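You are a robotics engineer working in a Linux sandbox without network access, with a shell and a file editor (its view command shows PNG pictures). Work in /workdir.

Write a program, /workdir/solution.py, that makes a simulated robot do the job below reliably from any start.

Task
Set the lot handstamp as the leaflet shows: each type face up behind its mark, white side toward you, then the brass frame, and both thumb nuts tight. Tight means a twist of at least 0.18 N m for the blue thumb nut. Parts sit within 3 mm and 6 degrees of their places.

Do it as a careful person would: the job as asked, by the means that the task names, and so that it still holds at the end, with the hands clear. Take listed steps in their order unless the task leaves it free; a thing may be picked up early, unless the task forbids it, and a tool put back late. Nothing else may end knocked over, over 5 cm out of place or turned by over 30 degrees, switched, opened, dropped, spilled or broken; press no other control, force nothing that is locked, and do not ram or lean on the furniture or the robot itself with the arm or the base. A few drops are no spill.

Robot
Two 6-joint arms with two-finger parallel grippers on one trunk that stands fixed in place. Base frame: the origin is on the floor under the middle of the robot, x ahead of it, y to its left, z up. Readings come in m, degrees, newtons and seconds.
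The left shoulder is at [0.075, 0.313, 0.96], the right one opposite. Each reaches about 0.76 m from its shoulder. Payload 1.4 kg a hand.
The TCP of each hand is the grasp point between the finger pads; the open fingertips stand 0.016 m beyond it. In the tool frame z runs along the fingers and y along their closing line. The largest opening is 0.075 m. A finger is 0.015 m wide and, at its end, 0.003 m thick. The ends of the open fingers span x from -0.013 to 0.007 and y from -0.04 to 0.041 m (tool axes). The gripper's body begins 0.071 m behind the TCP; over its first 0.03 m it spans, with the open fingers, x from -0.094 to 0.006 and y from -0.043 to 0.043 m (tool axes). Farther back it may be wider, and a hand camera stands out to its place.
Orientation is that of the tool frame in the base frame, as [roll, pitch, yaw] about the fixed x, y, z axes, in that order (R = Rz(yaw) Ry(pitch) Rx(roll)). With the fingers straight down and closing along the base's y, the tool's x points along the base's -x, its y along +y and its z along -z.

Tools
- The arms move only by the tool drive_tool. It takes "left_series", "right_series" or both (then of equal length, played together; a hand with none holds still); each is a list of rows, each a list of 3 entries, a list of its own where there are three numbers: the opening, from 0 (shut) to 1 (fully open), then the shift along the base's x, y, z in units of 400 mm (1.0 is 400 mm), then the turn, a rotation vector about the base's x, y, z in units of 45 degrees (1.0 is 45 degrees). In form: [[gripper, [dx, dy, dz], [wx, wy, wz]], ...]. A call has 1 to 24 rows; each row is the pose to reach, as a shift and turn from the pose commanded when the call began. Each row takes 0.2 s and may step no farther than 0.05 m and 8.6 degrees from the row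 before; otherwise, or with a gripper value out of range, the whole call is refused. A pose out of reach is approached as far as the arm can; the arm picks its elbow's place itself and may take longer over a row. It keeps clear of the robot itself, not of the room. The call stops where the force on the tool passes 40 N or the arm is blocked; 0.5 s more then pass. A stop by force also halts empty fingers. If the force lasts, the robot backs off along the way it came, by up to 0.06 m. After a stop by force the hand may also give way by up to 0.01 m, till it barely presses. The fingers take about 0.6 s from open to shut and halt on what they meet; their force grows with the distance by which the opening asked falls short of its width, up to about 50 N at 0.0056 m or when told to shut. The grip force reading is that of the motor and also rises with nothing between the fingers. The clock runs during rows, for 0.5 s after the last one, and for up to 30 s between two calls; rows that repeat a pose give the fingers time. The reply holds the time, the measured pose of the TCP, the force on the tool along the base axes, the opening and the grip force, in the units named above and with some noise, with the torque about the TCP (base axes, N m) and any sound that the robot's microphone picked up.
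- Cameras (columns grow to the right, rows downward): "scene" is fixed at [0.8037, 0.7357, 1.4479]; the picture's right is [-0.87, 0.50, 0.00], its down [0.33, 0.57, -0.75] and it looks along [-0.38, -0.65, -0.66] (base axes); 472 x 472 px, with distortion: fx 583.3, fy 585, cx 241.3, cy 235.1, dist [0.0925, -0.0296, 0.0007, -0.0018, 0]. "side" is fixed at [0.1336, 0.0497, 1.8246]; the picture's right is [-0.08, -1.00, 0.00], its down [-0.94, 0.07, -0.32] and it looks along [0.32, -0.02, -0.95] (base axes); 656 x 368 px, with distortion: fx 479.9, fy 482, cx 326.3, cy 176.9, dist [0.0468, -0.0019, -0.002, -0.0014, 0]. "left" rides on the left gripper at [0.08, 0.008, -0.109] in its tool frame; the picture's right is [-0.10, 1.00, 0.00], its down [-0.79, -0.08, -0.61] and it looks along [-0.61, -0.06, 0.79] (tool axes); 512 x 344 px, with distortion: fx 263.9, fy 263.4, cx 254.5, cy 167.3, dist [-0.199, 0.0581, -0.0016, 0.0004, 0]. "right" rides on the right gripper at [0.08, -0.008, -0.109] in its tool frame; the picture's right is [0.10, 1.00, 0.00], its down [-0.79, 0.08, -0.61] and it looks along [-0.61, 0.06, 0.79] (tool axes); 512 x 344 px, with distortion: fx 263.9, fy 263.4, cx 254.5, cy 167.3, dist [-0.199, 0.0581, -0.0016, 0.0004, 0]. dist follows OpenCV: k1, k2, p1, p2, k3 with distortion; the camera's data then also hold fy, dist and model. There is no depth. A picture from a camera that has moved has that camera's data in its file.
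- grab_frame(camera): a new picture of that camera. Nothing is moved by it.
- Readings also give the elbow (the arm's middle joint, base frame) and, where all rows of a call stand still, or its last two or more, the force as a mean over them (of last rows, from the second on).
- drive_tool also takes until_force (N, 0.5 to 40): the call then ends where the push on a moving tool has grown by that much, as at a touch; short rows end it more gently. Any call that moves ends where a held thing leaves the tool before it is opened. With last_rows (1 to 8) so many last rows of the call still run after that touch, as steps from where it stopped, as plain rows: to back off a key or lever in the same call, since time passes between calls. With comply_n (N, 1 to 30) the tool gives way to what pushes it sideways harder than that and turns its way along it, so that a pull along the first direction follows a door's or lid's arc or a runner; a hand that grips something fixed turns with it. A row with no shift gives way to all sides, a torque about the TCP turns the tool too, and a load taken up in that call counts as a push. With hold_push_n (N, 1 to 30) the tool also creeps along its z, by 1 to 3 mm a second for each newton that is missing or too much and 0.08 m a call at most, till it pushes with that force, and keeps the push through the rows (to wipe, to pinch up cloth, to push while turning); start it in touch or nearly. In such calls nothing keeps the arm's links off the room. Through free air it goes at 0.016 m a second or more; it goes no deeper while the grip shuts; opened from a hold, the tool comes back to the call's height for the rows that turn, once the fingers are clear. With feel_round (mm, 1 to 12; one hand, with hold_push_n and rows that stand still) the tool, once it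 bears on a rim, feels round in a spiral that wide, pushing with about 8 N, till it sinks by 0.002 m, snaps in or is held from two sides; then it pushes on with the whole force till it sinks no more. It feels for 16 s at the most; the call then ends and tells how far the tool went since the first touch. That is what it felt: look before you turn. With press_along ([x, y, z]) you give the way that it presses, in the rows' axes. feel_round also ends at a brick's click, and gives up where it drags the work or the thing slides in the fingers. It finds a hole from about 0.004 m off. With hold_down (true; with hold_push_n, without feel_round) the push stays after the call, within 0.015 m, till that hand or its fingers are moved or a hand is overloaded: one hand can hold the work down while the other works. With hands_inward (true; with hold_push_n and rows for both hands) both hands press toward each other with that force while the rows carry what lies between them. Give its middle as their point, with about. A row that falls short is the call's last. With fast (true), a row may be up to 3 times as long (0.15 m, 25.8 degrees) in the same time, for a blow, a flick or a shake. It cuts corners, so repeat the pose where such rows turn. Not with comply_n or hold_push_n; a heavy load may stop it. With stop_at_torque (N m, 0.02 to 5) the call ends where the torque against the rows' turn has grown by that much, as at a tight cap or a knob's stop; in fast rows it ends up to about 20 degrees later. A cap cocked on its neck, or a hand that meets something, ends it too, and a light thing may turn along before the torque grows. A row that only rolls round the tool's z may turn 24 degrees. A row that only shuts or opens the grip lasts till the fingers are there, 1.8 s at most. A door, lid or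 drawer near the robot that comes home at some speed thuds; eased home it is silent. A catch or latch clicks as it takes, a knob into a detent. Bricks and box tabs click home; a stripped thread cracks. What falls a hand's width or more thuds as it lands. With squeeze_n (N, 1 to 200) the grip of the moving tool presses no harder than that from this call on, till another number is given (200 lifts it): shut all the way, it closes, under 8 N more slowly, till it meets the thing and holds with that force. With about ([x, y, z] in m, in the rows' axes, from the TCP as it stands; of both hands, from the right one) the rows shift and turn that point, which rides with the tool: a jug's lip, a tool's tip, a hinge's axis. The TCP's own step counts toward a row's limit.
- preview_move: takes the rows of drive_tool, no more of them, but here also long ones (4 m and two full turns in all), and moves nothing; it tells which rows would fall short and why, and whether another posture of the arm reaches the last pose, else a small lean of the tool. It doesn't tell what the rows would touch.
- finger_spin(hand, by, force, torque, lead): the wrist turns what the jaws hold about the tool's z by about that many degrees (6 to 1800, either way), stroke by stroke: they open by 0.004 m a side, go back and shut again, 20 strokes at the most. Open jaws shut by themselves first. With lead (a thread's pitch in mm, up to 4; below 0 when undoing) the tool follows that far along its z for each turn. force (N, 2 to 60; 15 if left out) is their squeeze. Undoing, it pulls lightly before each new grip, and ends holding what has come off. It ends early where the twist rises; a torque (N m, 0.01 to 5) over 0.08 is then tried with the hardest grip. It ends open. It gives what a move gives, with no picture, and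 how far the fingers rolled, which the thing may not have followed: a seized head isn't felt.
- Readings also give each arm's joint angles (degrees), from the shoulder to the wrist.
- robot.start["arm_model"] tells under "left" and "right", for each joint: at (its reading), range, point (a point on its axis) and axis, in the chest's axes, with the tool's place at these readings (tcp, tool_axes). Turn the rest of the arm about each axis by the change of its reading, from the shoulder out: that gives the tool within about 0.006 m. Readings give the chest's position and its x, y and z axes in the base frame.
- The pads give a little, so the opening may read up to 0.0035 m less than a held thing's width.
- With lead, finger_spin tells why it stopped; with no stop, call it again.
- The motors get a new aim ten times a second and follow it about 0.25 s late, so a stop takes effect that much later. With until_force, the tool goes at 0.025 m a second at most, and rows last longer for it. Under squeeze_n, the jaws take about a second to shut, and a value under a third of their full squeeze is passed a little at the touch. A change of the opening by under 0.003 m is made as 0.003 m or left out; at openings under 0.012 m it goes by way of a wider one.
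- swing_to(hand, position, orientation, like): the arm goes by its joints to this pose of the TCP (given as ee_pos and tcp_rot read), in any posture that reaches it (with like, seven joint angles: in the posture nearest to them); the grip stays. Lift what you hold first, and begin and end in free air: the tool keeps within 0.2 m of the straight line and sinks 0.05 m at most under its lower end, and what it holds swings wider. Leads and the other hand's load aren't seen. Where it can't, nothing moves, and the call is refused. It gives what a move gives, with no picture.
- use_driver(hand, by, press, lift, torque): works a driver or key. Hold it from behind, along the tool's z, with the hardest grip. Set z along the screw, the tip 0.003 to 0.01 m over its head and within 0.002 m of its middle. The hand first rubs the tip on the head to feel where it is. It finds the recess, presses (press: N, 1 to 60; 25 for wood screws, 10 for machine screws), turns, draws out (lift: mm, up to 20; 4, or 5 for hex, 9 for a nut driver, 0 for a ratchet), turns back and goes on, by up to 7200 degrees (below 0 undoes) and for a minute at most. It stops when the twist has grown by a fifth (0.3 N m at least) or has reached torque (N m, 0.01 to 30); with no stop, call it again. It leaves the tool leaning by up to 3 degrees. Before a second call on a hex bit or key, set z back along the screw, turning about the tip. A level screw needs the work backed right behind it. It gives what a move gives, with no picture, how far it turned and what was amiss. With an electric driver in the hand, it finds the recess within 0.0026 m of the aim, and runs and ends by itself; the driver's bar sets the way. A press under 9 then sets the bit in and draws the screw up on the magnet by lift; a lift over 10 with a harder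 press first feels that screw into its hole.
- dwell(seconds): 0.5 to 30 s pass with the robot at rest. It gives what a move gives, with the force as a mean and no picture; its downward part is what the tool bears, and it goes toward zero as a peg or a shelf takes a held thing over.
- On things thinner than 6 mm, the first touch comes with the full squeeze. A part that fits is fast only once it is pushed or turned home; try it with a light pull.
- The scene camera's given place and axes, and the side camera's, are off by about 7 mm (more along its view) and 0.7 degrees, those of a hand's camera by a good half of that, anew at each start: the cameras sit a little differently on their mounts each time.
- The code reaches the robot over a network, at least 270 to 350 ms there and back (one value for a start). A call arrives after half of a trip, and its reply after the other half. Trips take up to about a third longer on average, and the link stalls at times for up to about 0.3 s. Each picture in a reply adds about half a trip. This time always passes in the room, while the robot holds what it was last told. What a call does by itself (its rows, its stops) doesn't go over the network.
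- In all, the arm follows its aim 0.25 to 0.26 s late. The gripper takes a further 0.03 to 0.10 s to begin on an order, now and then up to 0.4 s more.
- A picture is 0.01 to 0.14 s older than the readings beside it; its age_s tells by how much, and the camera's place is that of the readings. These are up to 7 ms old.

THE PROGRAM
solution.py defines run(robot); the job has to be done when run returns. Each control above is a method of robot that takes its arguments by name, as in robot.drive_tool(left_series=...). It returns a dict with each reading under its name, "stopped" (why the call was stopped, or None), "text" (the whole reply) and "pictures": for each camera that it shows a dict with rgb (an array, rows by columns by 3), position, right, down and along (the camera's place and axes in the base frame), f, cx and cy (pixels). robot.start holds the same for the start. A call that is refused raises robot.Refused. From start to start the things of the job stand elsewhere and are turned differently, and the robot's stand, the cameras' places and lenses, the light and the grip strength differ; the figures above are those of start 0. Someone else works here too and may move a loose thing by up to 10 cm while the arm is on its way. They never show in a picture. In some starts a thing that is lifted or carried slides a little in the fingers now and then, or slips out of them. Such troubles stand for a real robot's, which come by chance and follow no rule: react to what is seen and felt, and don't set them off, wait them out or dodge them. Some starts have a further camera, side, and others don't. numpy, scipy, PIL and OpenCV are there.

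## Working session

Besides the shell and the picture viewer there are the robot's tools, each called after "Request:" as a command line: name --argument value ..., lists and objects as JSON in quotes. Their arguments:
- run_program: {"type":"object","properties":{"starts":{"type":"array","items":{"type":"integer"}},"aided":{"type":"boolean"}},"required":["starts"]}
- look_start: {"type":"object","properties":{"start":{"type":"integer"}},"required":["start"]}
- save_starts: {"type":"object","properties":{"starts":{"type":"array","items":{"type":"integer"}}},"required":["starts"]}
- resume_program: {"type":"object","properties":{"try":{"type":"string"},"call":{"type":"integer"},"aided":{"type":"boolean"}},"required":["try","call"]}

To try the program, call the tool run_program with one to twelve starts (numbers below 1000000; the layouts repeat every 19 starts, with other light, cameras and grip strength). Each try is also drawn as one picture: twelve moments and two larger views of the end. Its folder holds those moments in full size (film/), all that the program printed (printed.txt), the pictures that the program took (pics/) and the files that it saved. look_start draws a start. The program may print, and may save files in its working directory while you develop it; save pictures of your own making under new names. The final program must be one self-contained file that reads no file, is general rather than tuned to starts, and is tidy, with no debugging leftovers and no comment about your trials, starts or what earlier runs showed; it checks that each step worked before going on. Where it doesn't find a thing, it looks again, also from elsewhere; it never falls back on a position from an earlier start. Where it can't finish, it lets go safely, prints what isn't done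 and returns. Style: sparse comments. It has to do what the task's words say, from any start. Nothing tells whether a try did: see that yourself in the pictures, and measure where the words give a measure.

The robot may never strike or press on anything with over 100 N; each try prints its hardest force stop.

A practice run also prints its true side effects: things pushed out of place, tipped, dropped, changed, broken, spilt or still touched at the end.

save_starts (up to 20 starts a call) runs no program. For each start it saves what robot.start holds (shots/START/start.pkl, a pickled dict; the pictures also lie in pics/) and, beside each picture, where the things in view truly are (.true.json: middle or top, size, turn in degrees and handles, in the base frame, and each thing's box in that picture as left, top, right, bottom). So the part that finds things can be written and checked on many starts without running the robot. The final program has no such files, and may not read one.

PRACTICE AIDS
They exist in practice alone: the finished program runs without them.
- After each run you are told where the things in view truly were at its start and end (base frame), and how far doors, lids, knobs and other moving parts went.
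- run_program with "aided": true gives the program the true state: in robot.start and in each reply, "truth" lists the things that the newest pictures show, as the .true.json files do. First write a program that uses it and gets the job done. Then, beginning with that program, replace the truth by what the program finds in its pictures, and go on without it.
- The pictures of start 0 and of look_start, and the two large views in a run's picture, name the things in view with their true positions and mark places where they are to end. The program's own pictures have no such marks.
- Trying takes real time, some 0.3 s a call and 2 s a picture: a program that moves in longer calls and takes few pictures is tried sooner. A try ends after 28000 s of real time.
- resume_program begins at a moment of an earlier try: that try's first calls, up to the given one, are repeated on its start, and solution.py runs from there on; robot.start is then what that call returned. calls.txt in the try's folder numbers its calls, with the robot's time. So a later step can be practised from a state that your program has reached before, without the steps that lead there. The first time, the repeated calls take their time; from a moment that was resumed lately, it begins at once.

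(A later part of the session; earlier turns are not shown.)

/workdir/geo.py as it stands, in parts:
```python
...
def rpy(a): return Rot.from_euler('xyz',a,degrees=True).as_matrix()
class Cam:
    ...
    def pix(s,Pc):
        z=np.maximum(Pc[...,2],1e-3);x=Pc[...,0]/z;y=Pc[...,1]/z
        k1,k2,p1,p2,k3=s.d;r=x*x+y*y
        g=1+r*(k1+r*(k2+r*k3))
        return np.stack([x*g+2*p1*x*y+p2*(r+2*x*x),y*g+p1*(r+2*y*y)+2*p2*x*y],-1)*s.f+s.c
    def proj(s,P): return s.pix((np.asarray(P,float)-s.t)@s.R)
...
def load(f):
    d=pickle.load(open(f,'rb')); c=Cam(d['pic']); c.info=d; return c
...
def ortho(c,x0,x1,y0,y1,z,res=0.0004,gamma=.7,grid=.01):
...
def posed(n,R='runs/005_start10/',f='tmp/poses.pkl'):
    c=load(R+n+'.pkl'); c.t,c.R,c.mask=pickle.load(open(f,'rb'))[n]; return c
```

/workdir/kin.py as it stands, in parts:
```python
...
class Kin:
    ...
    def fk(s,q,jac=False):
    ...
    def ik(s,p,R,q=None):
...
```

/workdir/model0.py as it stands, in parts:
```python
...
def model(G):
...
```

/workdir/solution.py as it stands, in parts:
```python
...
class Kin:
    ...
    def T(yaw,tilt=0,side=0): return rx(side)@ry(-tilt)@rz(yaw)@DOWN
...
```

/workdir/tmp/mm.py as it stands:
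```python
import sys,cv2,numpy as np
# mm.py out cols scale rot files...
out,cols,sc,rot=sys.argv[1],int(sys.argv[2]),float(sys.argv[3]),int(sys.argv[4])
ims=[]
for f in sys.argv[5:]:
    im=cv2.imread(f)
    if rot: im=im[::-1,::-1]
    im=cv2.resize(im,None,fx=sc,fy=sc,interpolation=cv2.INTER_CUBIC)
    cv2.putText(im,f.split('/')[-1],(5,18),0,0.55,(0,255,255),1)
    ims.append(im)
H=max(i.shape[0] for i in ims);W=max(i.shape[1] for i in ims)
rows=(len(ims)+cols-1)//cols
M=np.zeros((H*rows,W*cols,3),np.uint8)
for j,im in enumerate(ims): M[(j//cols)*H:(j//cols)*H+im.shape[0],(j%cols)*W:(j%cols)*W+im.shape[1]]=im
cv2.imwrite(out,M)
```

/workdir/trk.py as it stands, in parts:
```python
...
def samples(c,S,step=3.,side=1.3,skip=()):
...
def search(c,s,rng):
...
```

View /workdir/tmp/m1.png

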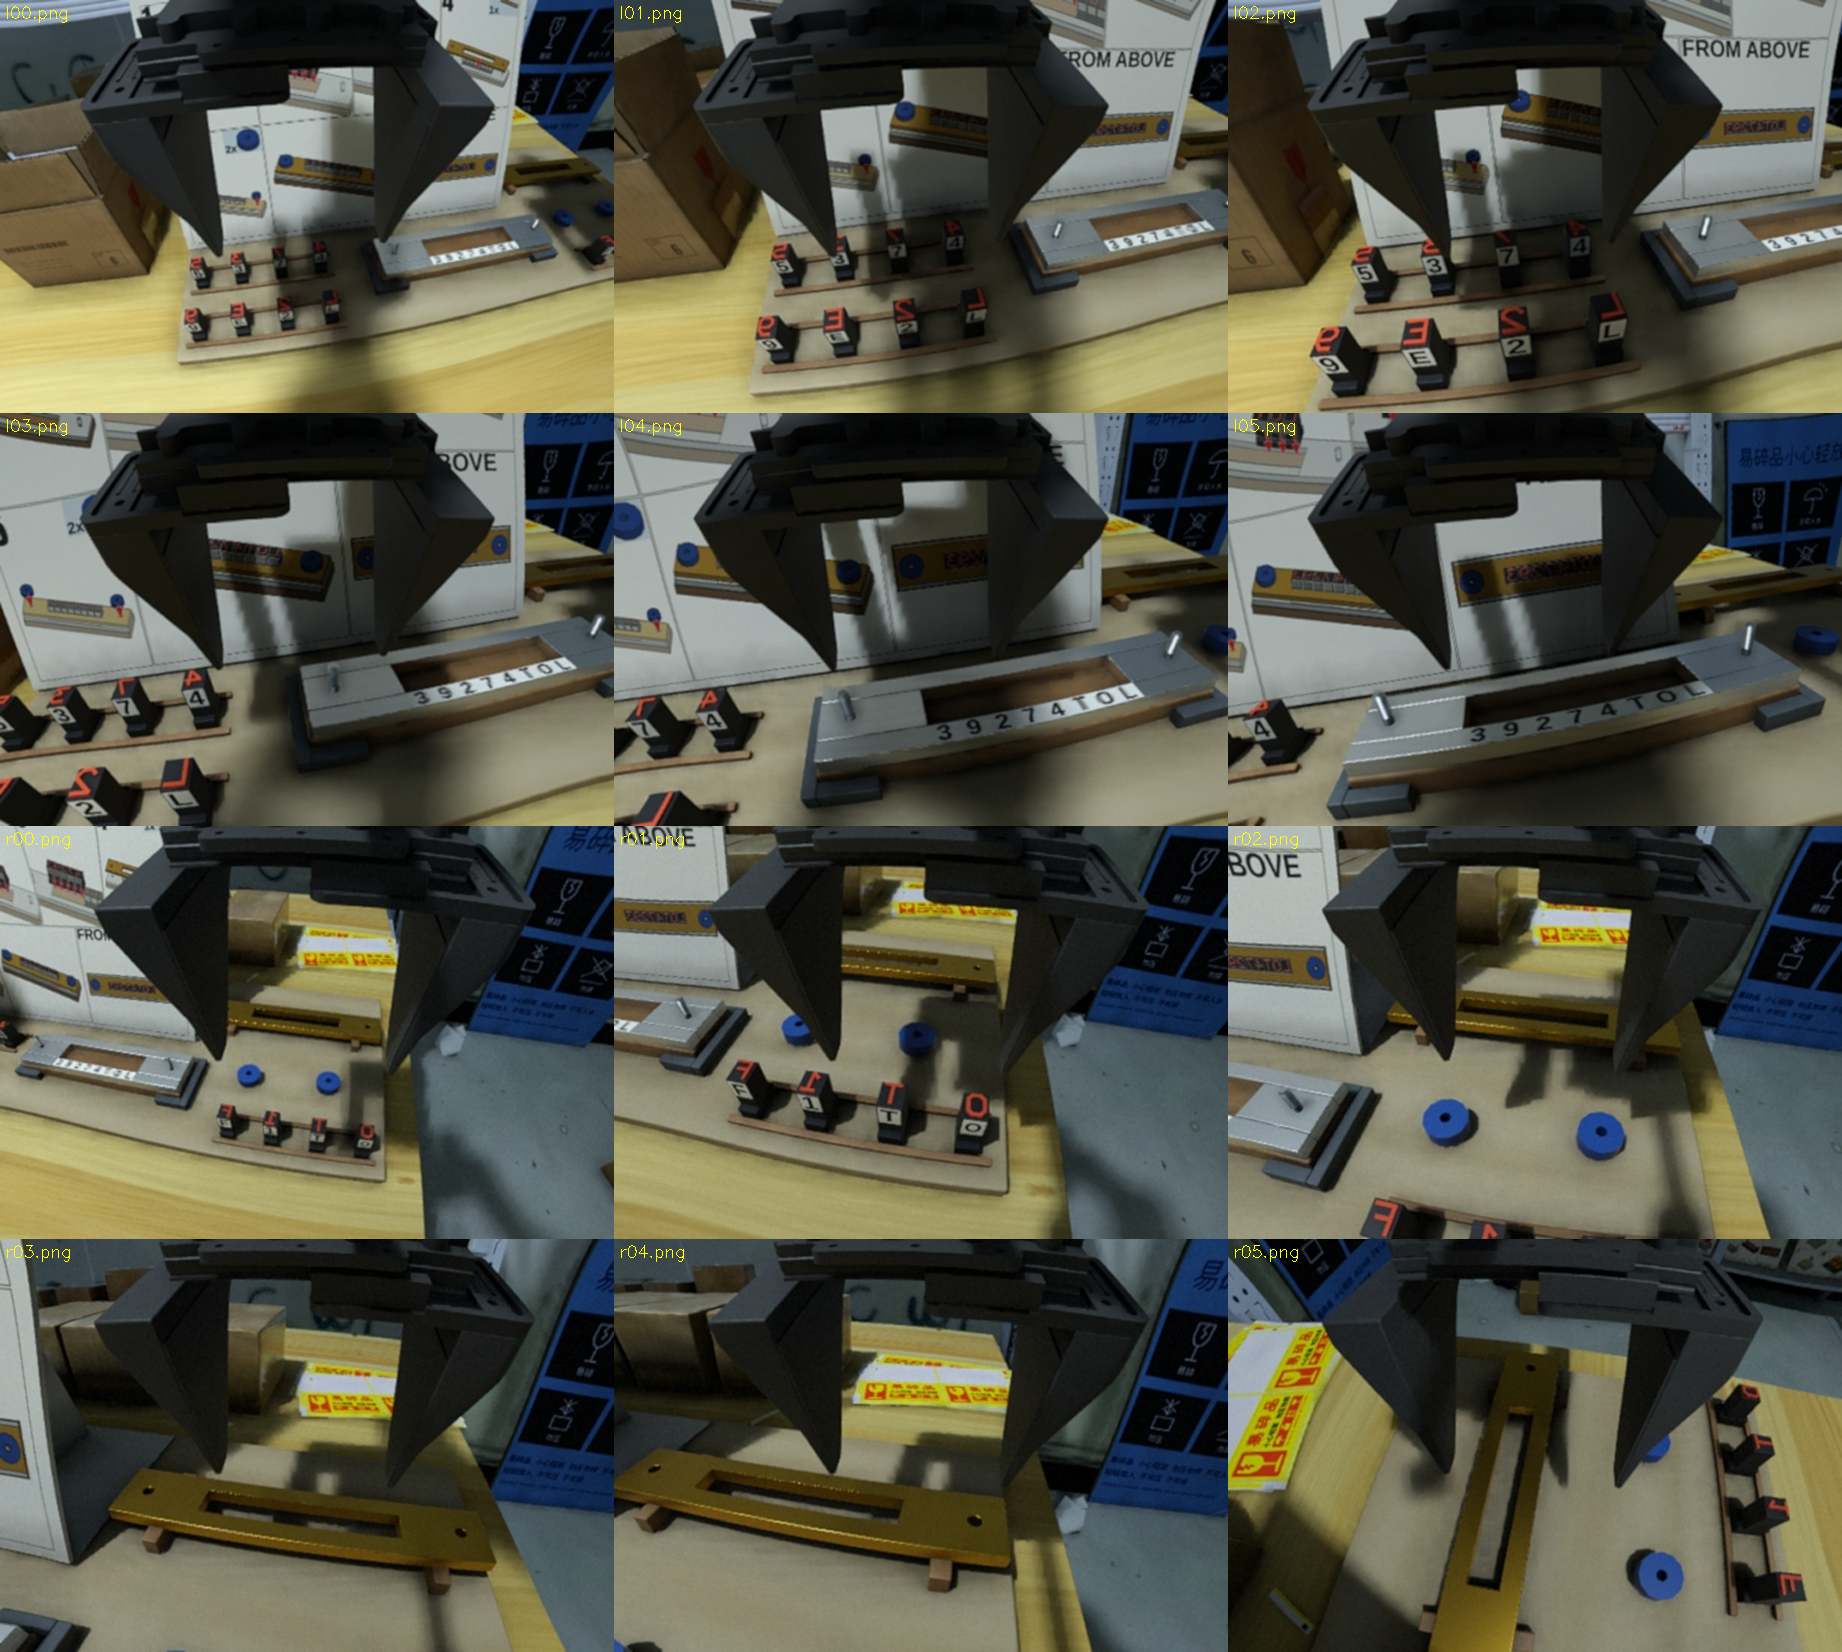

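```bash
cd /workdir; cat tmp/ba2.py | head -70; ls runs/006_start10 | head -60; python - <<'E'
import numpy as np
np.set_printoptions(precision=2,suppress=True,linewidth=170)
D=np.load('runs/006_start10/left_play.npy');print(D.shape)
for k in range(1,25): print(k,D[k,0]-D[k-1,0],D[k,1]-D[k-1,2],D[k,0]-D[k,1],D[k,2]-D[k,1])
E
```

```text
import sys;sys.path.insert(0,'.')
from geo import *
from model0 import *
import time
np.set_printoptions(precision=2,suppress=True,linewidth=150)
names=['l%02d'%i for i in range(15)]+['r%02d'%i for i in range(10)]
cams=[posed(n,f='tmp/poses2.pkl') for n in names]
G=dict(G0);keys=[k for k in G if k not in('st','sr','sz','Fz')]
def Jpose(c,P,n):
    Pc=(P-c.t)@c.R;u=c.pix(Pc);g=np.stack([((c.pix(Pc+1e-6*c.R[k])-u)*n).sum(1)/1e-6 for k in range(3)],1)
    return g,np.c_[-g,-np.cross(P-c.t,g)]
for it,rng in enumerate([10,10,8,8,6,6,4,4,3,3,3,2,2,2,2]):
    S=model(G);SS=[model({**G,k:G[k]+.01}) for k in keys];N=len(cams)
    H=np.zeros((6*N+len(keys),)*2);b=np.zeros(len(H));st=[]
    for ci,c in enumerate(cams):
        s=samples(c,S,skip=('table','stud'));off,ok,gr,df=search(c,s,rng)
        g,J=Jpose(c,s['P'],s['n']);Jg=np.stack([((T.pt(s['i'],s['u'])-s['P'])*g).sum(1)/.01 for T in SS],1)
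        J=np.c_[J,Jg*(it>3)];w=ok/(1+(off/(rng*.25))**2)*np.minimum(gr/25,1)/.3**2/4
        ix=np.r_[6*ci:6*ci+6,6*N:len(H)];H[np.ix_(ix,ix)]+=J.T@(J*w[:,None]);b[ix]+=J.T@(w*off)
        st.append((len(off),(ok&(abs(off)<1)).mean()));c.s=s;c.off=off;c.ok=ok
    H+=np.diag(np.r_[np.tile([1/.005**2]*3+[1/.03**2]*3,N),[1/.5**2]*len(keys)])
    d=np.linalg.solve(H,b)
    for ci,c in enumerate(cams): c.t=c.t+d[6*ci:6*ci+3];c.R=Rot.from_rotvec(d[6*ci+3:6*ci+6]).as_matrix()@c.R
    for k,v in zip(keys,d[6*N:]): G[k]+=v
print([(n,a,round(float(f),2)) for n,(a,f) in zip(names,st)])
sd=np.sqrt(np.diag(np.linalg.inv(H)))[6*N:]
print(' '.join('%s=%.2f(%.2f)'%(k,G[k],e) for k,e in zip(keys,sd)))
pickle.dump({n:(c.t,c.R,c.mask) for n,c in zip(names,cams)},open('tmp/poses3.pkl','wb'));pickle.dump(G,open('tmp/G.pkl','wb'))
ims=[]
for n in('l04','l07','l09','l10'):
    c=cams[names.index(n)];im=draw(c,[],2,gamma=.7)
    for u,o,k in zip(c.s['uv'],c.off,c.ok): cv2.circle(im,tuple((((u+.5)*2-.5)*16).astype(int)),10,(0,255,0) if k and abs(o)<.7 else (0,0,255),-1,cv2.LINE_AA,4)
    ims.append(im[::-1,::-1][200:])
cv2.imwrite('tmp/v1.png',np.vstack([np.hstack(ims[:2]),np.hstack(ims[2:])]))
calls.txt
film
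film.png
left_g00.pkl
left_g00.png
left_g02.pkl
left_g02.png
left_g04.pkl
left_g04.png
left_g06.pkl
left_g06.png
left_g08.pkl
left_g08.png
left_g10.pkl
left_g10.png
left_m00.pkl
left_m00.png
left_m02.pkl
left_m02.png
left_m04.pkl
left_m04.png
left_m06.pkl
left_m06.png
left_m08.pkl
left_m08.png
left_m10.pkl
left_m10.png
left_m12.pkl
left_m12.png
left_m14.pkl
left_m14.png
left_m16.pkl
left_m16.png
left_m18.pkl
left_m18.png
left_m20.pkl
left_m20.png
left_m22.pkl
left_m22.png
left_m24.pkl
left_m24.png
left_m26.pkl
left_m26.png
left_m28.pkl
left_m28.png
left_m30.pkl
left_m30.png
left_m32.pkl
left_m32.png
left_m34.pkl
left_m34.png
left_m36.pkl
left_m36.png
left_m38.pkl
left_m38.png
left_m40.pkl
left_m40.png
left_m42.pkl
left_m42.png
left_m44.pkl
(60, 3, 6)
1 [ 0.11  0.23  0.04  0.44  0.32 -0.5 ] [ 0.1   0.   -0.1  -0.02  0.19 -0.03] [ 0.56  0.47 -1.36  0.07  1.02 -0.9 ] [0. 0. 0. 0. 0. 0.]
2 [ 0.36 -0.47  0.23 -0.32  0.36  0.04] [ 0.26 -0.02 -0.04 -0.01  0.45 -0.15] [ 0.66  0.03 -1.1  -0.24  0.94 -0.71] [0. 0. 0. 0. 0. 0.]
3 [-1.81  0.85 -0.32  0.32 -1.25 -0.61] [-1.15  0.05 -0.03 -0.07 -0.48 -0.32] [-0.01  0.83 -1.39  0.15  0.17 -0.99] [0. 0. 0. 0. 0. 0.]
4 [ 0.12 -0.12  0.5   0.48  0.19  0.15] [-0.02  0.02  0.02  0.31 -0.03 -0.03] [ 0.13  0.69 -0.91  0.32  0.38 -0.81] [0. 0. 0. 0. 0. 0.]
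5 [ 0.19 -0.11 -0.36  0.22  0.03 -0.19] [ 0.11  0.02 -0.1   0.17  0.14 -0.07] [ 0.21  0.56 -1.18  0.38  0.27 -0.93] [-0.03 -0.02  0.02 -0.05 -0.1  -0.04]
6 [ 0.44  2.09  3.49  0.23 -0.61 -1.26] [ 0.27  1.53  2.51  0.57 -0.25 -0.92] [ 0.4   1.15 -0.21  0.09  0.01 -1.24] [0. 0. 0. 0. 0. 0.]
7 [ 0.09 -0.16 -0.11  0.39 -0.27  0.12] [ 0.01 -0.02  0.32  0.09 -0.33 -0.21] [ 0.48  1.01 -0.64  0.39  0.07 -0.9 ] [0. 0. 0. 0. 0. 0.]
8 [-0.42  0.33  0.29 -0.26  0.38 -0.44] [-0.21  0.07  0.06  0.04  0.1  -0.36] [ 0.27  1.27 -0.41  0.09  0.34 -0.99] [0. 0. 0. 0. 0. 0.]
9 [-0.28 -3.13 -2.11  1.62 -1.47 -0.76] [-0.03 -1.3  -1.64  1.87 -1.02 -0.49] [ 0.02 -0.56 -0.89 -0.16 -0.11 -1.26] [0. 0. 0. 0. 0. 0.]
10 [-0.1  -0.3  -0.41  0.08 -0.2   0.17] [-0.12 -0.89 -0.35  0.24 -0.33 -0.08] [ 0.04  0.03 -0.95 -0.31  0.02 -1.  ] [0. 0. 0. 0. 0. 0.]
11 [-0.3   0.44 -0.13 -0.39  0.13  0.43] [-0.13  0.03 -0.15 -0.02 -0.05 -0.05] [-0.13  0.44 -0.94 -0.68  0.19 -0.52] [0. 0. 0. 0. 0. 0.]
12 [ 0.81  3.08  0.74 -1.17  1.63  3.17] [ 0.4   1.9   0.21 -1.52  1.24  3.12] [ 0.28  1.62 -0.4  -0.33  0.58 -0.47] [0. 0. 0. 0. 0. 0.]
13 [ 0.45 -0.04  0.26 -0.    0.03  0.29] [0.4  0.29 0.14 0.06 0.01 0.28] [ 0.33  1.29 -0.28 -0.4   0.61 -0.46] [0. 0. 0. 0. 0. 0.]
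14 [-0.09  0.23  0.21  0.43 -0.39  0.23] [-0.04  0.17  0.1  -0.03 -0.01  0.38] [ 0.29  1.35 -0.16  0.07  0.23 -0.61] [0. 0. 0. 0. 0. 0.]
15 [ 1.58 -0.14 -2.41  1.32  1.8  -0.67] [ 1.45  0.04 -1.15  1.25  1.13 -0.2 ] [ 0.42  1.17 -1.42  0.15  0.9  -1.07] [ 0.02  0.04 -0.06  0.02  0.    0.02]
16 [-0.35  0.47  0.39  0.32 -0.02 -0.27] [-0.15  0.04  0.    0.07 -0.01 -0.41] [ 0.21  1.57 -0.98  0.38  0.89 -0.95] [0. 0. 0. 0. 0. 0.]
17 [ 0.3   0.42 -0.23  0.04 -0.06  0.43] [ 0.09  0.62 -0.    0.01  0.04  0.01] [ 0.42  1.37 -1.21  0.41  0.79 -0.52] [0. 0. 0. 0. 0. 0.]
18 [-3.5  -1.84  2.24 -3.7  -0.97 -3.93] [-2.89 -0.22  1.49 -3.19 -0.3  -3.26] [-0.18 -0.25 -0.46 -0.11  0.12 -1.19] [0. 0. 0. 0. 0. 0.]
19 [ 0.26  0.01  0.43 -0.43  0.34 -0.43] [-0.01  0.05  0.08 -0.09  0.09 -0.28] [ 0.08 -0.28 -0.11 -0.45  0.38 -1.34] [0. 0. 0. 0. 0. 0.]
20 [-0.16 -0.07  0.47  0.06 -0.24 -0.26] [-0.01 -0.22  0.46 -0.25 -0.   -0.29] [-0.06 -0.13 -0.1  -0.14  0.14 -1.31] [-0.01 -0.02  0.01  0.01 -0.   -0.01]
21 [ 3.29 -1.97 -2.85  1.41 -0.63  2.84] [ 2.84 -2.   -2.03  1.41 -0.69  2.15] [ 0.4  -0.07 -0.93 -0.15  0.2  -0.61] [0. 0. 0. 0. 0. 0.]
22 [ 0.31  0.06 -0.21 -0.09  0.32  0.13] [ 0.17  0.04 -0.08  0.02 -0.03  0.16] [ 0.54 -0.05 -1.06 -0.26  0.54 -0.63] [0. 0. 0. 0. 0. 0.]
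23 [ 0.46 -0.13  0.05  0.09  0.35 -0.35] [ 0.61 -0.14  0.02 -0.05  0.11 -0.02] [ 0.39 -0.04 -1.03 -0.11  0.78 -0.96] [0. 0. 0. 0. 0. 0.]
24 [-2.7   2.81 -0.17  2.13 -1.35  1.33] [-2.15  0.88 -0.09  1.65 -0.85  0.82] [-0.16  1.88 -1.11  0.37  0.29 -0.45] [0. 0. 0. 0. 0. 0.]
```

```bash
cd /workdir; cat > tmp/c1.py <<'E'
import sys;sys.path.insert(0,'.')
from geo import *
from model0 import *
from kin import Kin
from scipy.optimize import least_squares
np.set_printoptions(precision=2,suppress=True,linewidth=170)
G=pickle.load(open('tmp/G.pkl','rb'));S=model(G);print({k:round(float(v),1) for k,v in G.items()})
start=pickle.load(open('shots/10/start.pkl','rb'));mount=pickle.load(open('tmp/mount10.pkl','rb'))
P=pickle.load(open('tmp/poses3.pkl','rb'));O=np.array([.428,0,.722])
def Jpose(c,P,n):
    Pc=(P-c.t)@c.R;u=c.pix(Pc);g=np.stack([((c.pix(Pc+1e-6*c.R[k])-u)*n).sum(1)/1e-6 for k in range(3)],1)
    return np.c_[-g,-np.cross(P-c.t,g)]
def track(c,rs=(10,8,6,4,3,2,2)):
    for rng in rs:
        s=samples(c,S,skip=('table','stud'));off,ok,gr,df=search(c,s,rng);J=Jpose(c,s['P'],s['n'])
        w=ok/(1+(off/(rng*.25))**2)*np.minimum(gr/25,1)/.3**2/4
        d=np.linalg.solve(J.T@(J*w[:,None])+np.diag([1/.005**2]*3+[1/.03**2]*3),J.T@(w*off))
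        c.t=c.t+d[:3];c.R=Rot.from_rotvec(d[3:]).as_matrix()@c.R
    return (ok&(abs(off)<1)).mean(),len(off)
def rq(K,st,h): return K.ik(np.array(st[h+'_ee_pos']),rpy(st[h+'_tcp_rot']),np.radians(st[h+'_joint angles'])[K.J])[0]
for h in('left','right'):
    K=Kin(start,h);mt,mR=mount[h]
    N=[n for n in P if n[0]==h[0] and n not in('l08','l09','l10','r05')]
    Q=[rq(K,load(f'runs/005_start10/{n}.pkl').info['state'],h) for n in N]
    def pred(x,q):
        p,R=K.fk(q+x[:6]);return p+R@(mt+x[9:12])-O+x[6:9],R@mR
    def res(x):
        r=[]
        for n,q in zip(N,Q):
            t,R=pred(x,q);r+=[(P[n][0]-t)*1000,Rot.from_matrix(P[n][1]@R.T).as_rotvec(degrees=True)*4]
        return np.r_[np.concatenate(r),x[6:9]/.003,x[9:]/.001,x[:6]/.05]
    x=least_squares(res,np.zeros(12)).x;print(h,np.degrees(x[:6]),x[6:]*1000)
    for n,q,r in zip(N,Q,res(x)[:-12].reshape(-1,6)): print(n,np.degrees(q).round(),r[:3],r[3:]/4)
    if h=='left':
        out=[]
        for k in range(0,60,2):
            try: c=load('runs/006_start10/left_m%02d.pkl'%k)
            except: break
            q=rq(K,c.info['state'],h);t,R=pred(x,q);c.t,c.R=t,R;c.mask=P['l03'][2];f=track(c)
            pt=c.t-c.R@mR.T@mt;Rt=c.R@mR.T;p0,R0=t-R@mR.T@mt,R@mR.T
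            qq=K.ik(pt+O-x[6:9],Rt,q)[0]
            print(k,round(f[0],2),f[1],(pt-p0)*1000,Rot.from_matrix(Rt@R0.T).as_rotvec(degrees=True),np.degrees(qq-q),np.degrees(q))
E
python tmp/c1.py
```

```text
{'bx0': -75.3, 'by': 329.0, 'wx': 24.4, 'wy': 111.4, 'wz': 15.5, 'px': 23.9, 'py': 110.4, 'pz': 24.7, 'sx': 12.4, 'sy': 56.7, 'fx': 12.0, 'fz': 9.1, 'tx': 7.8, 'ty': 6.7, 'tz': 33.1, 'lw': 6.1, 'l0': 17.7, 'l1': 32.6, 'r0': 12.7, 'r1': 17.8, 'rz': 2.9, 'ry0': 158.2, 'ry1': 319.9, 'cx1': 33.4, 'cx0': 25.9, 'cy0': 113.2, 'cy1': 120.8, 'cz': 10.0, 'cy2': 83.3, 'lx': 66.5, 'la': 15.0, 'ly0': -92.2, 'ly1': 328.7, 'Fx': 20.0, 'Fy': 110.3, 'Fwx': 8.9, 'Fwy': 57.3, 'ux0': 85.5, 'ux1': 143.5, 'uy': 79.8, 'uw': 4.8, 'mx0': -22.8, 'mx1': -12.4, 'my': 57.0, 'st': 94.0, 'sr': 2.3, 'sz': 43.5, 'Fz': 20.0}
left [-0.5   0.25  0.2   1.15  0.84 -3.28] [ 3.45 -5.03  1.22  0.09  0.71  0.04]
l00 [ 20.   6. 111.  54.  93.  19.] [-1.7  -0.98 -0.71] [-0.05 -0.06 -0.09]
l01 [ 16.  23. 111.  37.  93.  16.] [ 0.59 -1.48  0.68] [-0.16  0.14 -0.19]
l02 [ 17.  24. 120.  15.  96.  16.] [ 1.63 -0.75  0.83] [-0.19  0.39  0.14]
l03 [ 30.  33. 105.  24. 100.  28.] [ 0.44  0.81 -0.21] [ 0.04  0.06 -0.08]
l04 [ 35.  42.  92.  30. 101.  33.] [ 0.34  0.96 -0.12] [ 0.12  0.06 -0.04]
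l05 [ 42.  42.  96.  20. 110.  37.] [ 0.32  1.93 -1.55] [ 0.35  0.3  -0.16]
l06 [40. 47. 72. 51. 97. 39.] [-1.46 -0.92 -0.33] [ 0.47 -0.09 -0.05]
l07 [ 23.  42. 101.  27.  67. 116.] [-3.91  0.51 -0.94] [ 0.02 -1.16 -0.1 ]
l11 [  4.  31. 105.  42.  90.  50.] [ 3.25 -1.84  1.54] [-0.24 -0.06  0.26]
l12 [ 14.  33. 105.  42.  90. -31.] [-0.15 -0.34 -0.92] [-0.26 -0.3   0.41]
l13 [ 17.  30. 110.  40.  90. -63.] [-0.43  1.09 -0.35] [-0.2  -0.26  0.33]
l14 [ 33.  39.  92.  47.  90. -48.] [1.46 0.45 2.23] [0.36 0.37 0.32]
0 0.88 1616 [-0.73  0.8  -1.21] [ 0.14  0.19 -0.07] [-0.62  0.27  0.47  1.06  0.81 -3.48] [ 31.61  25.68 105.82  28.23 100.69  32.13]
2 0.88 1603 [-0.72  0.86 -1.48] [0.1  0.16 0.06] [-0.63  0.27  0.54  0.97  0.82 -3.36] [ 31.98  25.66 105.68  28.2  101.33  31.95]
4 0.88 1602 [-1.41 -0.91 -0.74] [ 0.16  0.07 -0.2 ] [-0.32  0.21  0.46  1.07  0.93 -3.34] [ 30.81  25.73 105.67  28.43 100.82  31.6 ]
6 0.87 1828 [-1.33  2.09 -1.65] [ 0.34  0.35 -0.08] [-0.71  0.3   0.54  1.16  0.89 -3.6 ] [ 31.16  27.26 108.1   29.12 100.61  30.57]
8 0.86 1853 [-0.29 -0.21 -0.33] [ 0.12  0.05 -0.09] [-0.5   0.26  0.27  1.14  0.9  -3.4 ] [ 30.97  27.31 108.48  29.25 100.38  30.01]
10 0.85 1726 [-1.36 -0.35 -1.22] [ 0.21  0.03 -0.26] [-0.36  0.21  0.59  0.9   0.97 -3.45] [ 30.83  25.12 106.49  31.36  99.04  29.44]
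12 0.84 1859 [-0.06  0.86 -0.06] [ 0.16  0.12 -0.03] [-0.66  0.23  0.25  1.27  0.86 -3.49] [ 31.1   27.05 106.55  29.81 100.23  32.5 ]
14 0.86 1772 [ 0.11  0.76 -0.36] [ 0.2   0.08 -0.03] [-0.63  0.28  0.25  1.2   0.93 -3.48] [ 31.46  27.51 106.78  29.84 100.23  33.16]
16 0.85 1728 [-0.21  0.43 -0.59] [ 0.2  -0.   -0.09] [-0.54  0.24  0.39  1.04  0.98 -3.46] [ 32.77  27.63 105.58  31.18 101.35  32.56]
18 0.85 1756 [-0.96 -0.76 -1.1 ] [ 0.19  0.18 -0.15] [-0.38  0.4   0.24  1.2   0.91 -3.34] [ 29.97  28.03 107.07  28.   101.09  29.3 ]
20 0.86 1691 [-0.8  -1.07 -0.79] [ 0.11  0.15 -0.24] [-0.38  0.36  0.23  1.16  0.83 -3.41] [ 29.94  27.83 107.62  27.68 101.16  28.72]
22 0.86 1571 [-0.88  0.61 -1.37] [ 0.23  0.04 -0.09] [-0.52  0.23  0.59  0.9   0.97 -3.44] [ 32.95  25.87 105.5   29.1  100.45  31.03]
24 0.86 1731 [-1.17 -0.14 -0.52] [ 0.19  0.09 -0.25] [-0.43  0.18  0.45  1.11  0.9  -3.5 ] [ 31.41  26.61 105.43  30.7   99.71  31.82]
26 0.87 1754 [-0.17  1.08 -0.61] [ 0.09  0.06 -0.04] [-0.69  0.18  0.48  1.    0.82 -3.53] [ 31.25  27.1  104.88  31.26  99.57  32.33]
28 0.85 1770 [ 0.08  0.92 -0.4 ] [ 0.15  0.03 -0.02] [-0.66  0.23  0.36  1.08  0.9  -3.5 ] [ 31.51  27.51 107.65  29.78  99.05  32.21]
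30 0.86 1694 [-0.56  1.61 -1.32] [0.14 0.08 0.06] [-0.71  0.17  0.66  0.88  0.87 -3.45] [ 32.49  26.24 105.56  30.35 100.25  29.72]
32 0.86 1693 [-0.26  1.24 -1.44] [0.19 0.02 0.05] [-0.65  0.25  0.58  0.86  0.96 -3.43] [ 32.48  26.04 105.65  30.36 100.07  29.69]
34 0.86 1607 [-0.39  1.38 -0.56] [0.14 0.03 0.05] [-0.68  0.11  0.57  0.99  0.9  -3.45] [ 32.98  26.2  106.22  28.26 100.16  29.71]
36 0.85 1716 [-0.92 -0.59 -0.9 ] [ 0.15  0.03 -0.21] [-0.39  0.26  0.42  1.    0.93 -3.41] [ 32.66  26.13 107.65  30.34 100.86  29.48]
38 0.86 1737 [-0.74 -0.24 -1.17] [ 0.18  0.11 -0.2 ] [-0.45  0.35  0.36  1.04  0.9  -3.46] [ 32.71  26.08 108.33  30.59 101.16  29.29]
40 0.86 1744 [-1.03 -1.19 -0.1 ] [ 0.15  0.11 -0.24] [-0.32  0.25  0.23  1.27  0.9  -3.37] [ 29.74  26.53 106.16  30.76 100.26  32.35]
42 0.85 1676 [ 0.13  1.04 -0.69] [0.14 0.05 0.13] [-0.69  0.26  0.37  1.07  0.91 -3.37] [ 33.12  26.9  106.14  29.99 100.96  29.71]
44 0.84 1693 [ 0.04  1.24 -1.05] [ 0.14 -0.01  0.03] [-0.69  0.23  0.53  0.87  0.92 -3.48] [ 33.37  27.2  106.56  29.49 101.38  28.87]
46 0.86 1717 [-0.59  0.07 -0.62] [ 0.17  0.02 -0.28] [-0.49  0.2   0.46  0.99  0.9  -3.58] [ 32.81  27.23 105.88  30.6  101.24  32.85]
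48 0.86 1632 [-1.43 -0.73 -1.52] [ 0.26  0.03 -0.17] [-0.29  0.3   0.53  0.93  1.05 -3.32] [ 31.79  25.59 106.25  28.63 100.02  30.61]
50 0.86 1637 [-1.2  -0.25 -1.29] [ 0.25  0.13 -0.19] [-0.4   0.32  0.42  1.08  0.95 -3.42] [ 31.89  25.32 106.29  28.48 100.02  30.81]
52 0.87 1773 [-0.8  -0.33 -0.55] [ 0.23 -0.   -0.14] [-0.39  0.24  0.38  1.09  1.03 -3.36] [ 31.69  26.97 108.5   28.86  98.97  30.28]
54 0.85 1729 [-0.72  1.15 -1.38] [0.21 0.12 0.04] [-0.62  0.26  0.54  0.99  0.93 -3.4 ] [ 31.89  26.27 106.03  30.25  99.14  29.9 ]
56 0.87 1665 [-0.42  1.57 -1.45] [0.26 0.11 0.08] [-0.68  0.28  0.52  1.    0.96 -3.43] [ 32.7   25.98 105.61  30.32  99.06  30.35]
58 0.85 1660 [-1.25 -0.48 -0.54] [ 0.17  0.03 -0.35] [-0.37  0.16  0.5   1.01  0.9  -3.54] [ 32.26  26.99 106.58  28.64  99.02  31.03]
right [ 0.24 -0.55  0.12  2.23  1.1  -2.32] [ 6.74  1.25 -4.32 -0.15  0.86  0.2 ]
r00 [ 10.   3. 114.  53.  91.  10.] [-1.63  0.88  0.14] [ 0.06 -0.26  0.05]
r01 [  5.  24. 118.  28.  91.   5.] [0.95 1.18 0.3 ] [ 0.26 -0.2   0.17]
r02 [11. 37. 96. 36. 91. 11.] [ 0.06 -0.93  0.32] [ 0.28 -0.2   0.07]
r03 [11. 46. 82. 33. 94. 11.] [ 0.68 -1.24 -0.27] [ 0.41 -0.14  0.16]
r04 [ 3. 48. 82. 29. 92.  3.] [-0.33  1.26  1.08] [ 0.05  0.18 -0.22]
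r06 [  4.  37. 100.  43.  80.  94.] [1.   0.95 0.49] [-0.02  0.11 -0.23]
r07 [ 16.  35. 107.  32.  71. 107.] [0.37 0.2  0.08] [-0.21  0.26  0.19]
r08 [ 24.  38. 105.  26.  67. 116.] [-0.5  -1.01 -1.38] [-0.21 -0.35  0.05]
r09 [ 32.  37.  98.  29. 100.  32.] [ 0.15 -1.15 -1.24] [-0.52  0.16 -0.07]
```

```bash
cd /workdir; python tmp/mm.py tmp/m1.png 2 1.6 1 runs/005_start10/h*.png; ls runs/005_start10/film | head -20;  python tmp/mm.py tmp/m2.png 4 1 0 shots/{1,2,3,4,5,6,7,8}/pics/000_scene.png
```

```text
00_0s.png
01_12s.png
02_30s.png
03_43s.png
04_54s.png
05_64s.png
06_79s.png
07_90s.png
08_100s.png
09_112s.png
10_138s.png
11_146s.png
```

View /workdir/tmp/m1.png

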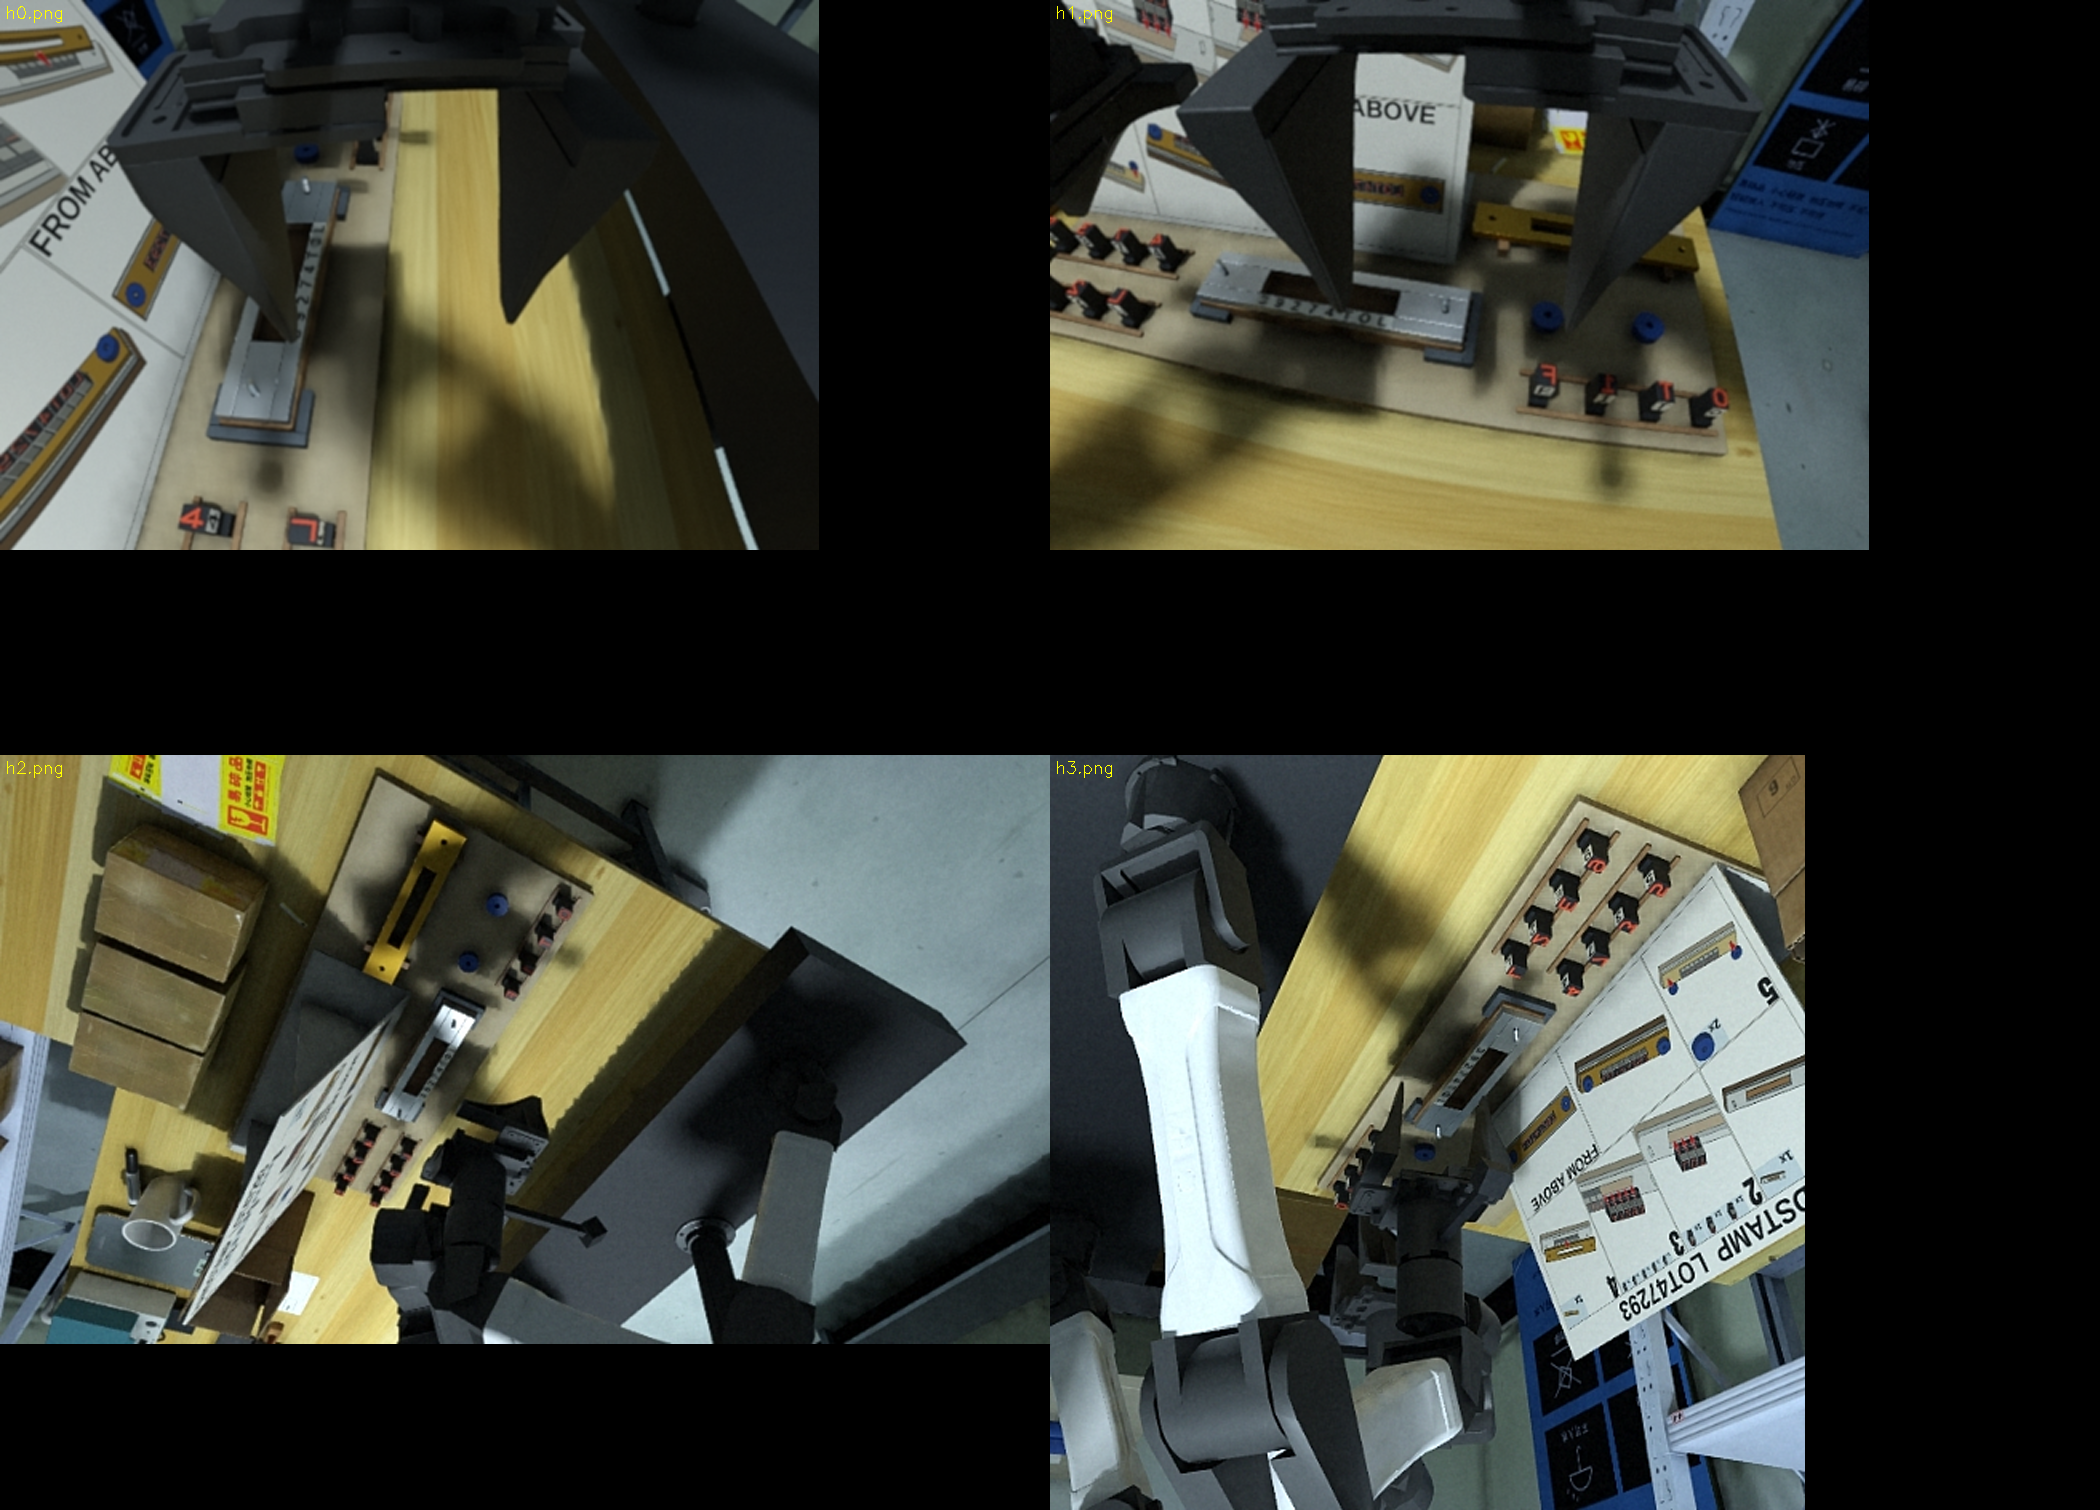

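View /workdir/runs/005_start10/film.png

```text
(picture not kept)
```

```bash
cd /workdir; cat > tmp/g1.py <<'E'
import sys;sys.path.insert(0,'.')
from geo import *
P={'L':(-45,173),'2':(-45,217),'E':(-45,261),'9':(-45,305),'F':(-45,-173),'1':(-45,-217),'T':(-45,-261),'O':(-45,-305),'4':(17,173),'7':(17,217),'3':(17,261),'5':(17,305)}
names=['l%02d'%i for i in(0,1,2,3,4,5,6,7,11,12,13,14)]+['r%02d'%i for i in(0,1,2,3,4,6,7,8,9)]
cams={n:posed(n,f='tmp/poses3.pkl') for n in names}
tiles=[];lab=[]
for g,(x,y) in P.items():
    L=[]
    p=np.array([x,y,35.5])/1000
    for n,c in cams.items():
        u=c.proj(p);pc=(p-c.t)@c.R
        if pc[2]>.03 and np.hypot(*pc[:2])<1.2*pc[2] and 20<u[0]<492 and 20<u[1]<324 and c.mask[int(u[1])-12:int(u[1])+12,int(u[0])-12:int(u[0])+12].max()==0:
            d=np.linalg.norm(p-c.t);L.append((d/np.sqrt((c.t[2]-p[2])/d),n))
    L.sort();row=[]
    for _,n in L[:2]:
        c=cams[n];im=ortho(c,p[0]-.011,p[0]+.011,p[1]-.011,p[1]+.011,.0355,res=.0001,gamma=.6,grid=0)[:220,:220].copy()
        for a in range(-8,9,2):
            for b in range(-8,9,2): cv2.circle(im,(110+a*10,110+b*10),2 if a==0 or b==0 else 1,(0,255,255),-1)
        cv2.putText(im,g+' '+n,(2,14),0,.5,(0,255,0));row.append(im)
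    c=cams[[n for _,n in L if cams[n].t[0]<p[0]-.06][0]]
    Z,Y=np.meshgrid(np.arange(220)*-.0001+.036,np.arange(220)*-.0001+.011+p[1],indexing='ij');u=c.proj(np.stack([Y*0+p[0]-.0082,Y,Z],-1)).astype(np.float32)
    im=cv2.remap((255*(c.rgb[:,:,::-1]/255.)**.7).astype(np.uint8),u[...,0],u[...,1],cv2.INTER_CUBIC)
    for a in range(-8,9,2):
        for b in range(-8,9,2): cv2.circle(im,(110+a*10,110+b*10),2 if a==0 or b==0 else 1,(0,255,255),-1)
    row.append(im)
    tiles.append(np.vstack(row))
cv2.imwrite('tmp/v1.png',np.vstack([np.hstack(tiles[:6]),np.hstack(tiles[6:])]))
E
python tmp/g1.py
```

```text
(no output)
```

View /workdir/tmp/v1.png

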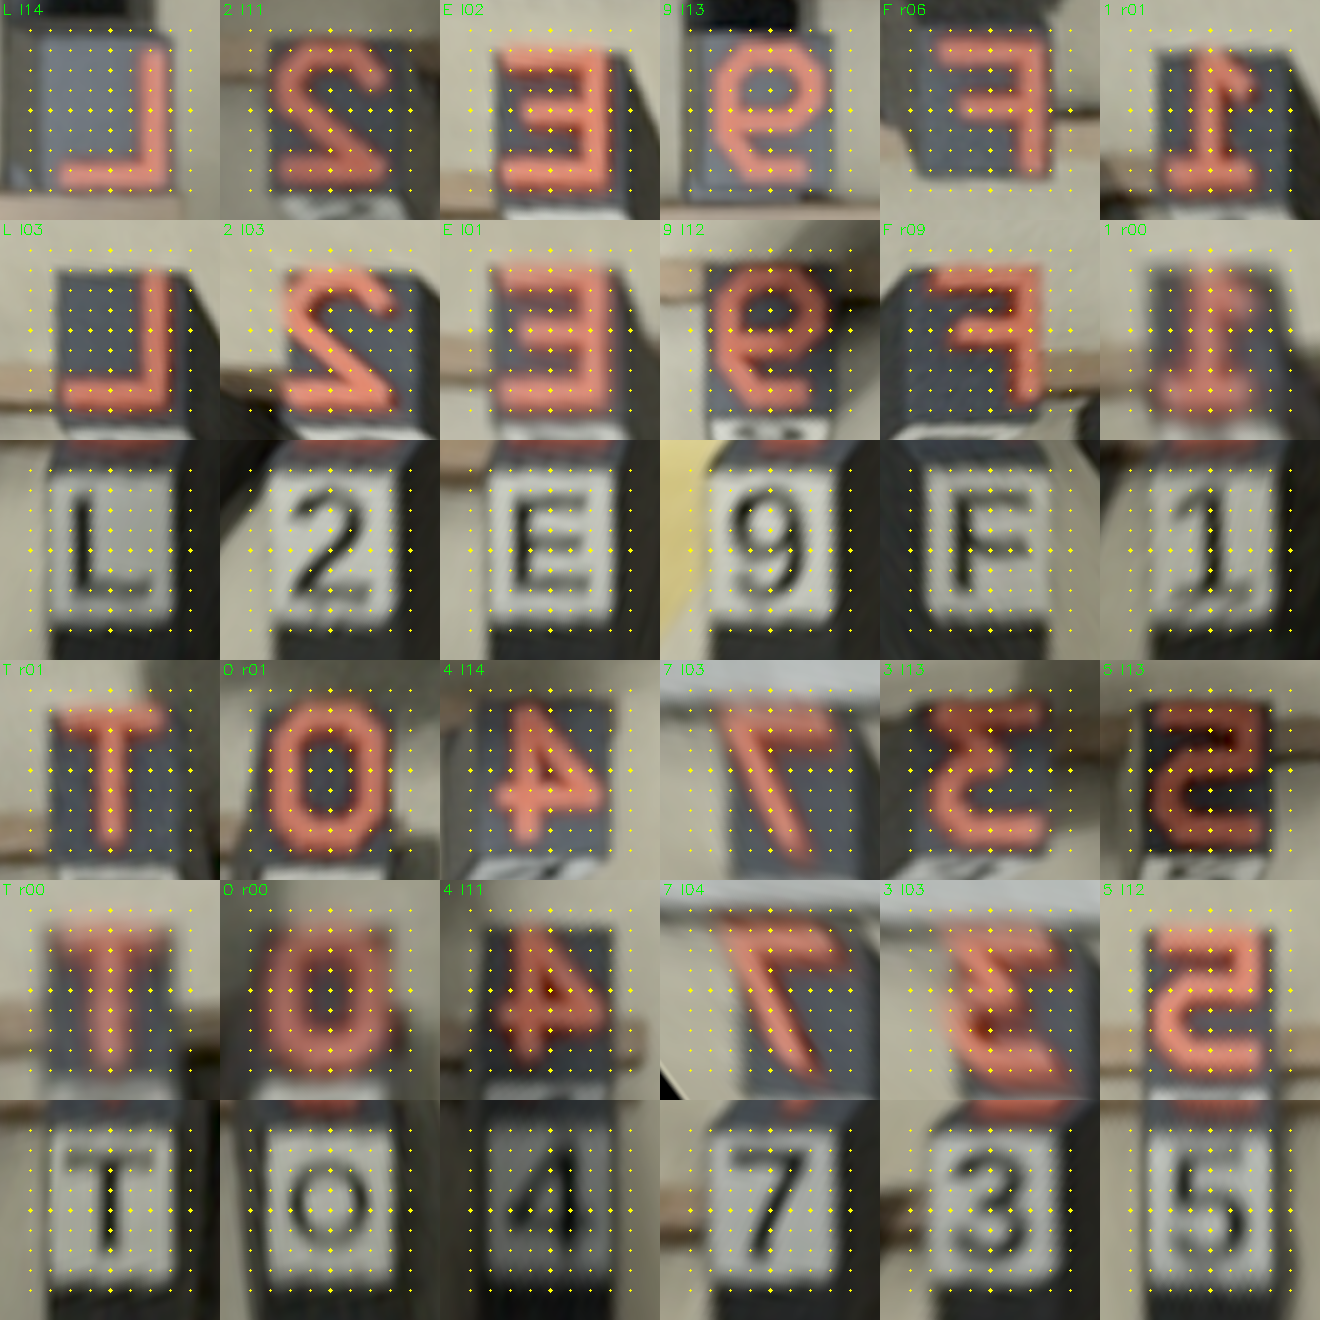

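```bash
cd /workdir; python - <<'E'
import json,glob,numpy as np,pickle
XY={0:(.528,.1),3:(.528,.1),16:(.528,.1),1:(.528,-.1),11:(.528,-.1),2:(.428,-.05),4:(.428,-.05),9:(.428,-.05),5:(.428,-.1),6:(.428,-.1),7:(.428,-.1),8:(.478,.05),17:(.478,.05),18:(.478,.05),10:(.428,0),12:(.528,0),13:(.528,.05),14:(.528,.05),15:(.478,0)}
N={'letter l':(-45,173),'figure two':(-45,217),'letter e':(-45,261),'figure nine':(-45,305),'letter f':(-45,-173),'figure one':(-45,-217),'letter t':(-45,-261),'letter o':(-45,-305),'figure four':(17,173),'figure seven':(17,217),'figure three':(17,261),'figure five':(17,305)}
for i in range(19):
    T={}
    for f in glob.glob(f'shots/{i}/pics/*.true.json'):
        for t in json.load(open(f))['things']: T[(t['name'],tuple(t['centre']))]=t
    out=[]
    for (n,c),t in sorted(T.items()):
        r=np.round((np.array(c)-[*XY[i],.722])*1000).astype(int)
        if n.endswith('type'):
            if np.abs(r[:2]-N[n[:-5]]).max()<2 and t['yaw']==-90: continue
        elif 'nut' in n and t['yaw']==-90: continue
        elif ('frame' in n or 'leaflet' in n or 'block' in n) and t['yaw']==-90 and i: continue
        out.append(f"{n}{r.tolist()}{(np.array(t['size'])*1000).astype(int).tolist() if 'cart' in n or i==0 else ''}y{t['yaw']}t{t['tilt']}")
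    s=pickle.load(open(f'shots/{i}/start.pkl','rb'))
    print(i,XY[i],s['left_ee_pos'],s['right_ee_pos'],out)
E
```

```text
Traceback (most recent call last):
  File "<stdin>", line 15, in <module>
KeyError: 'size'
```

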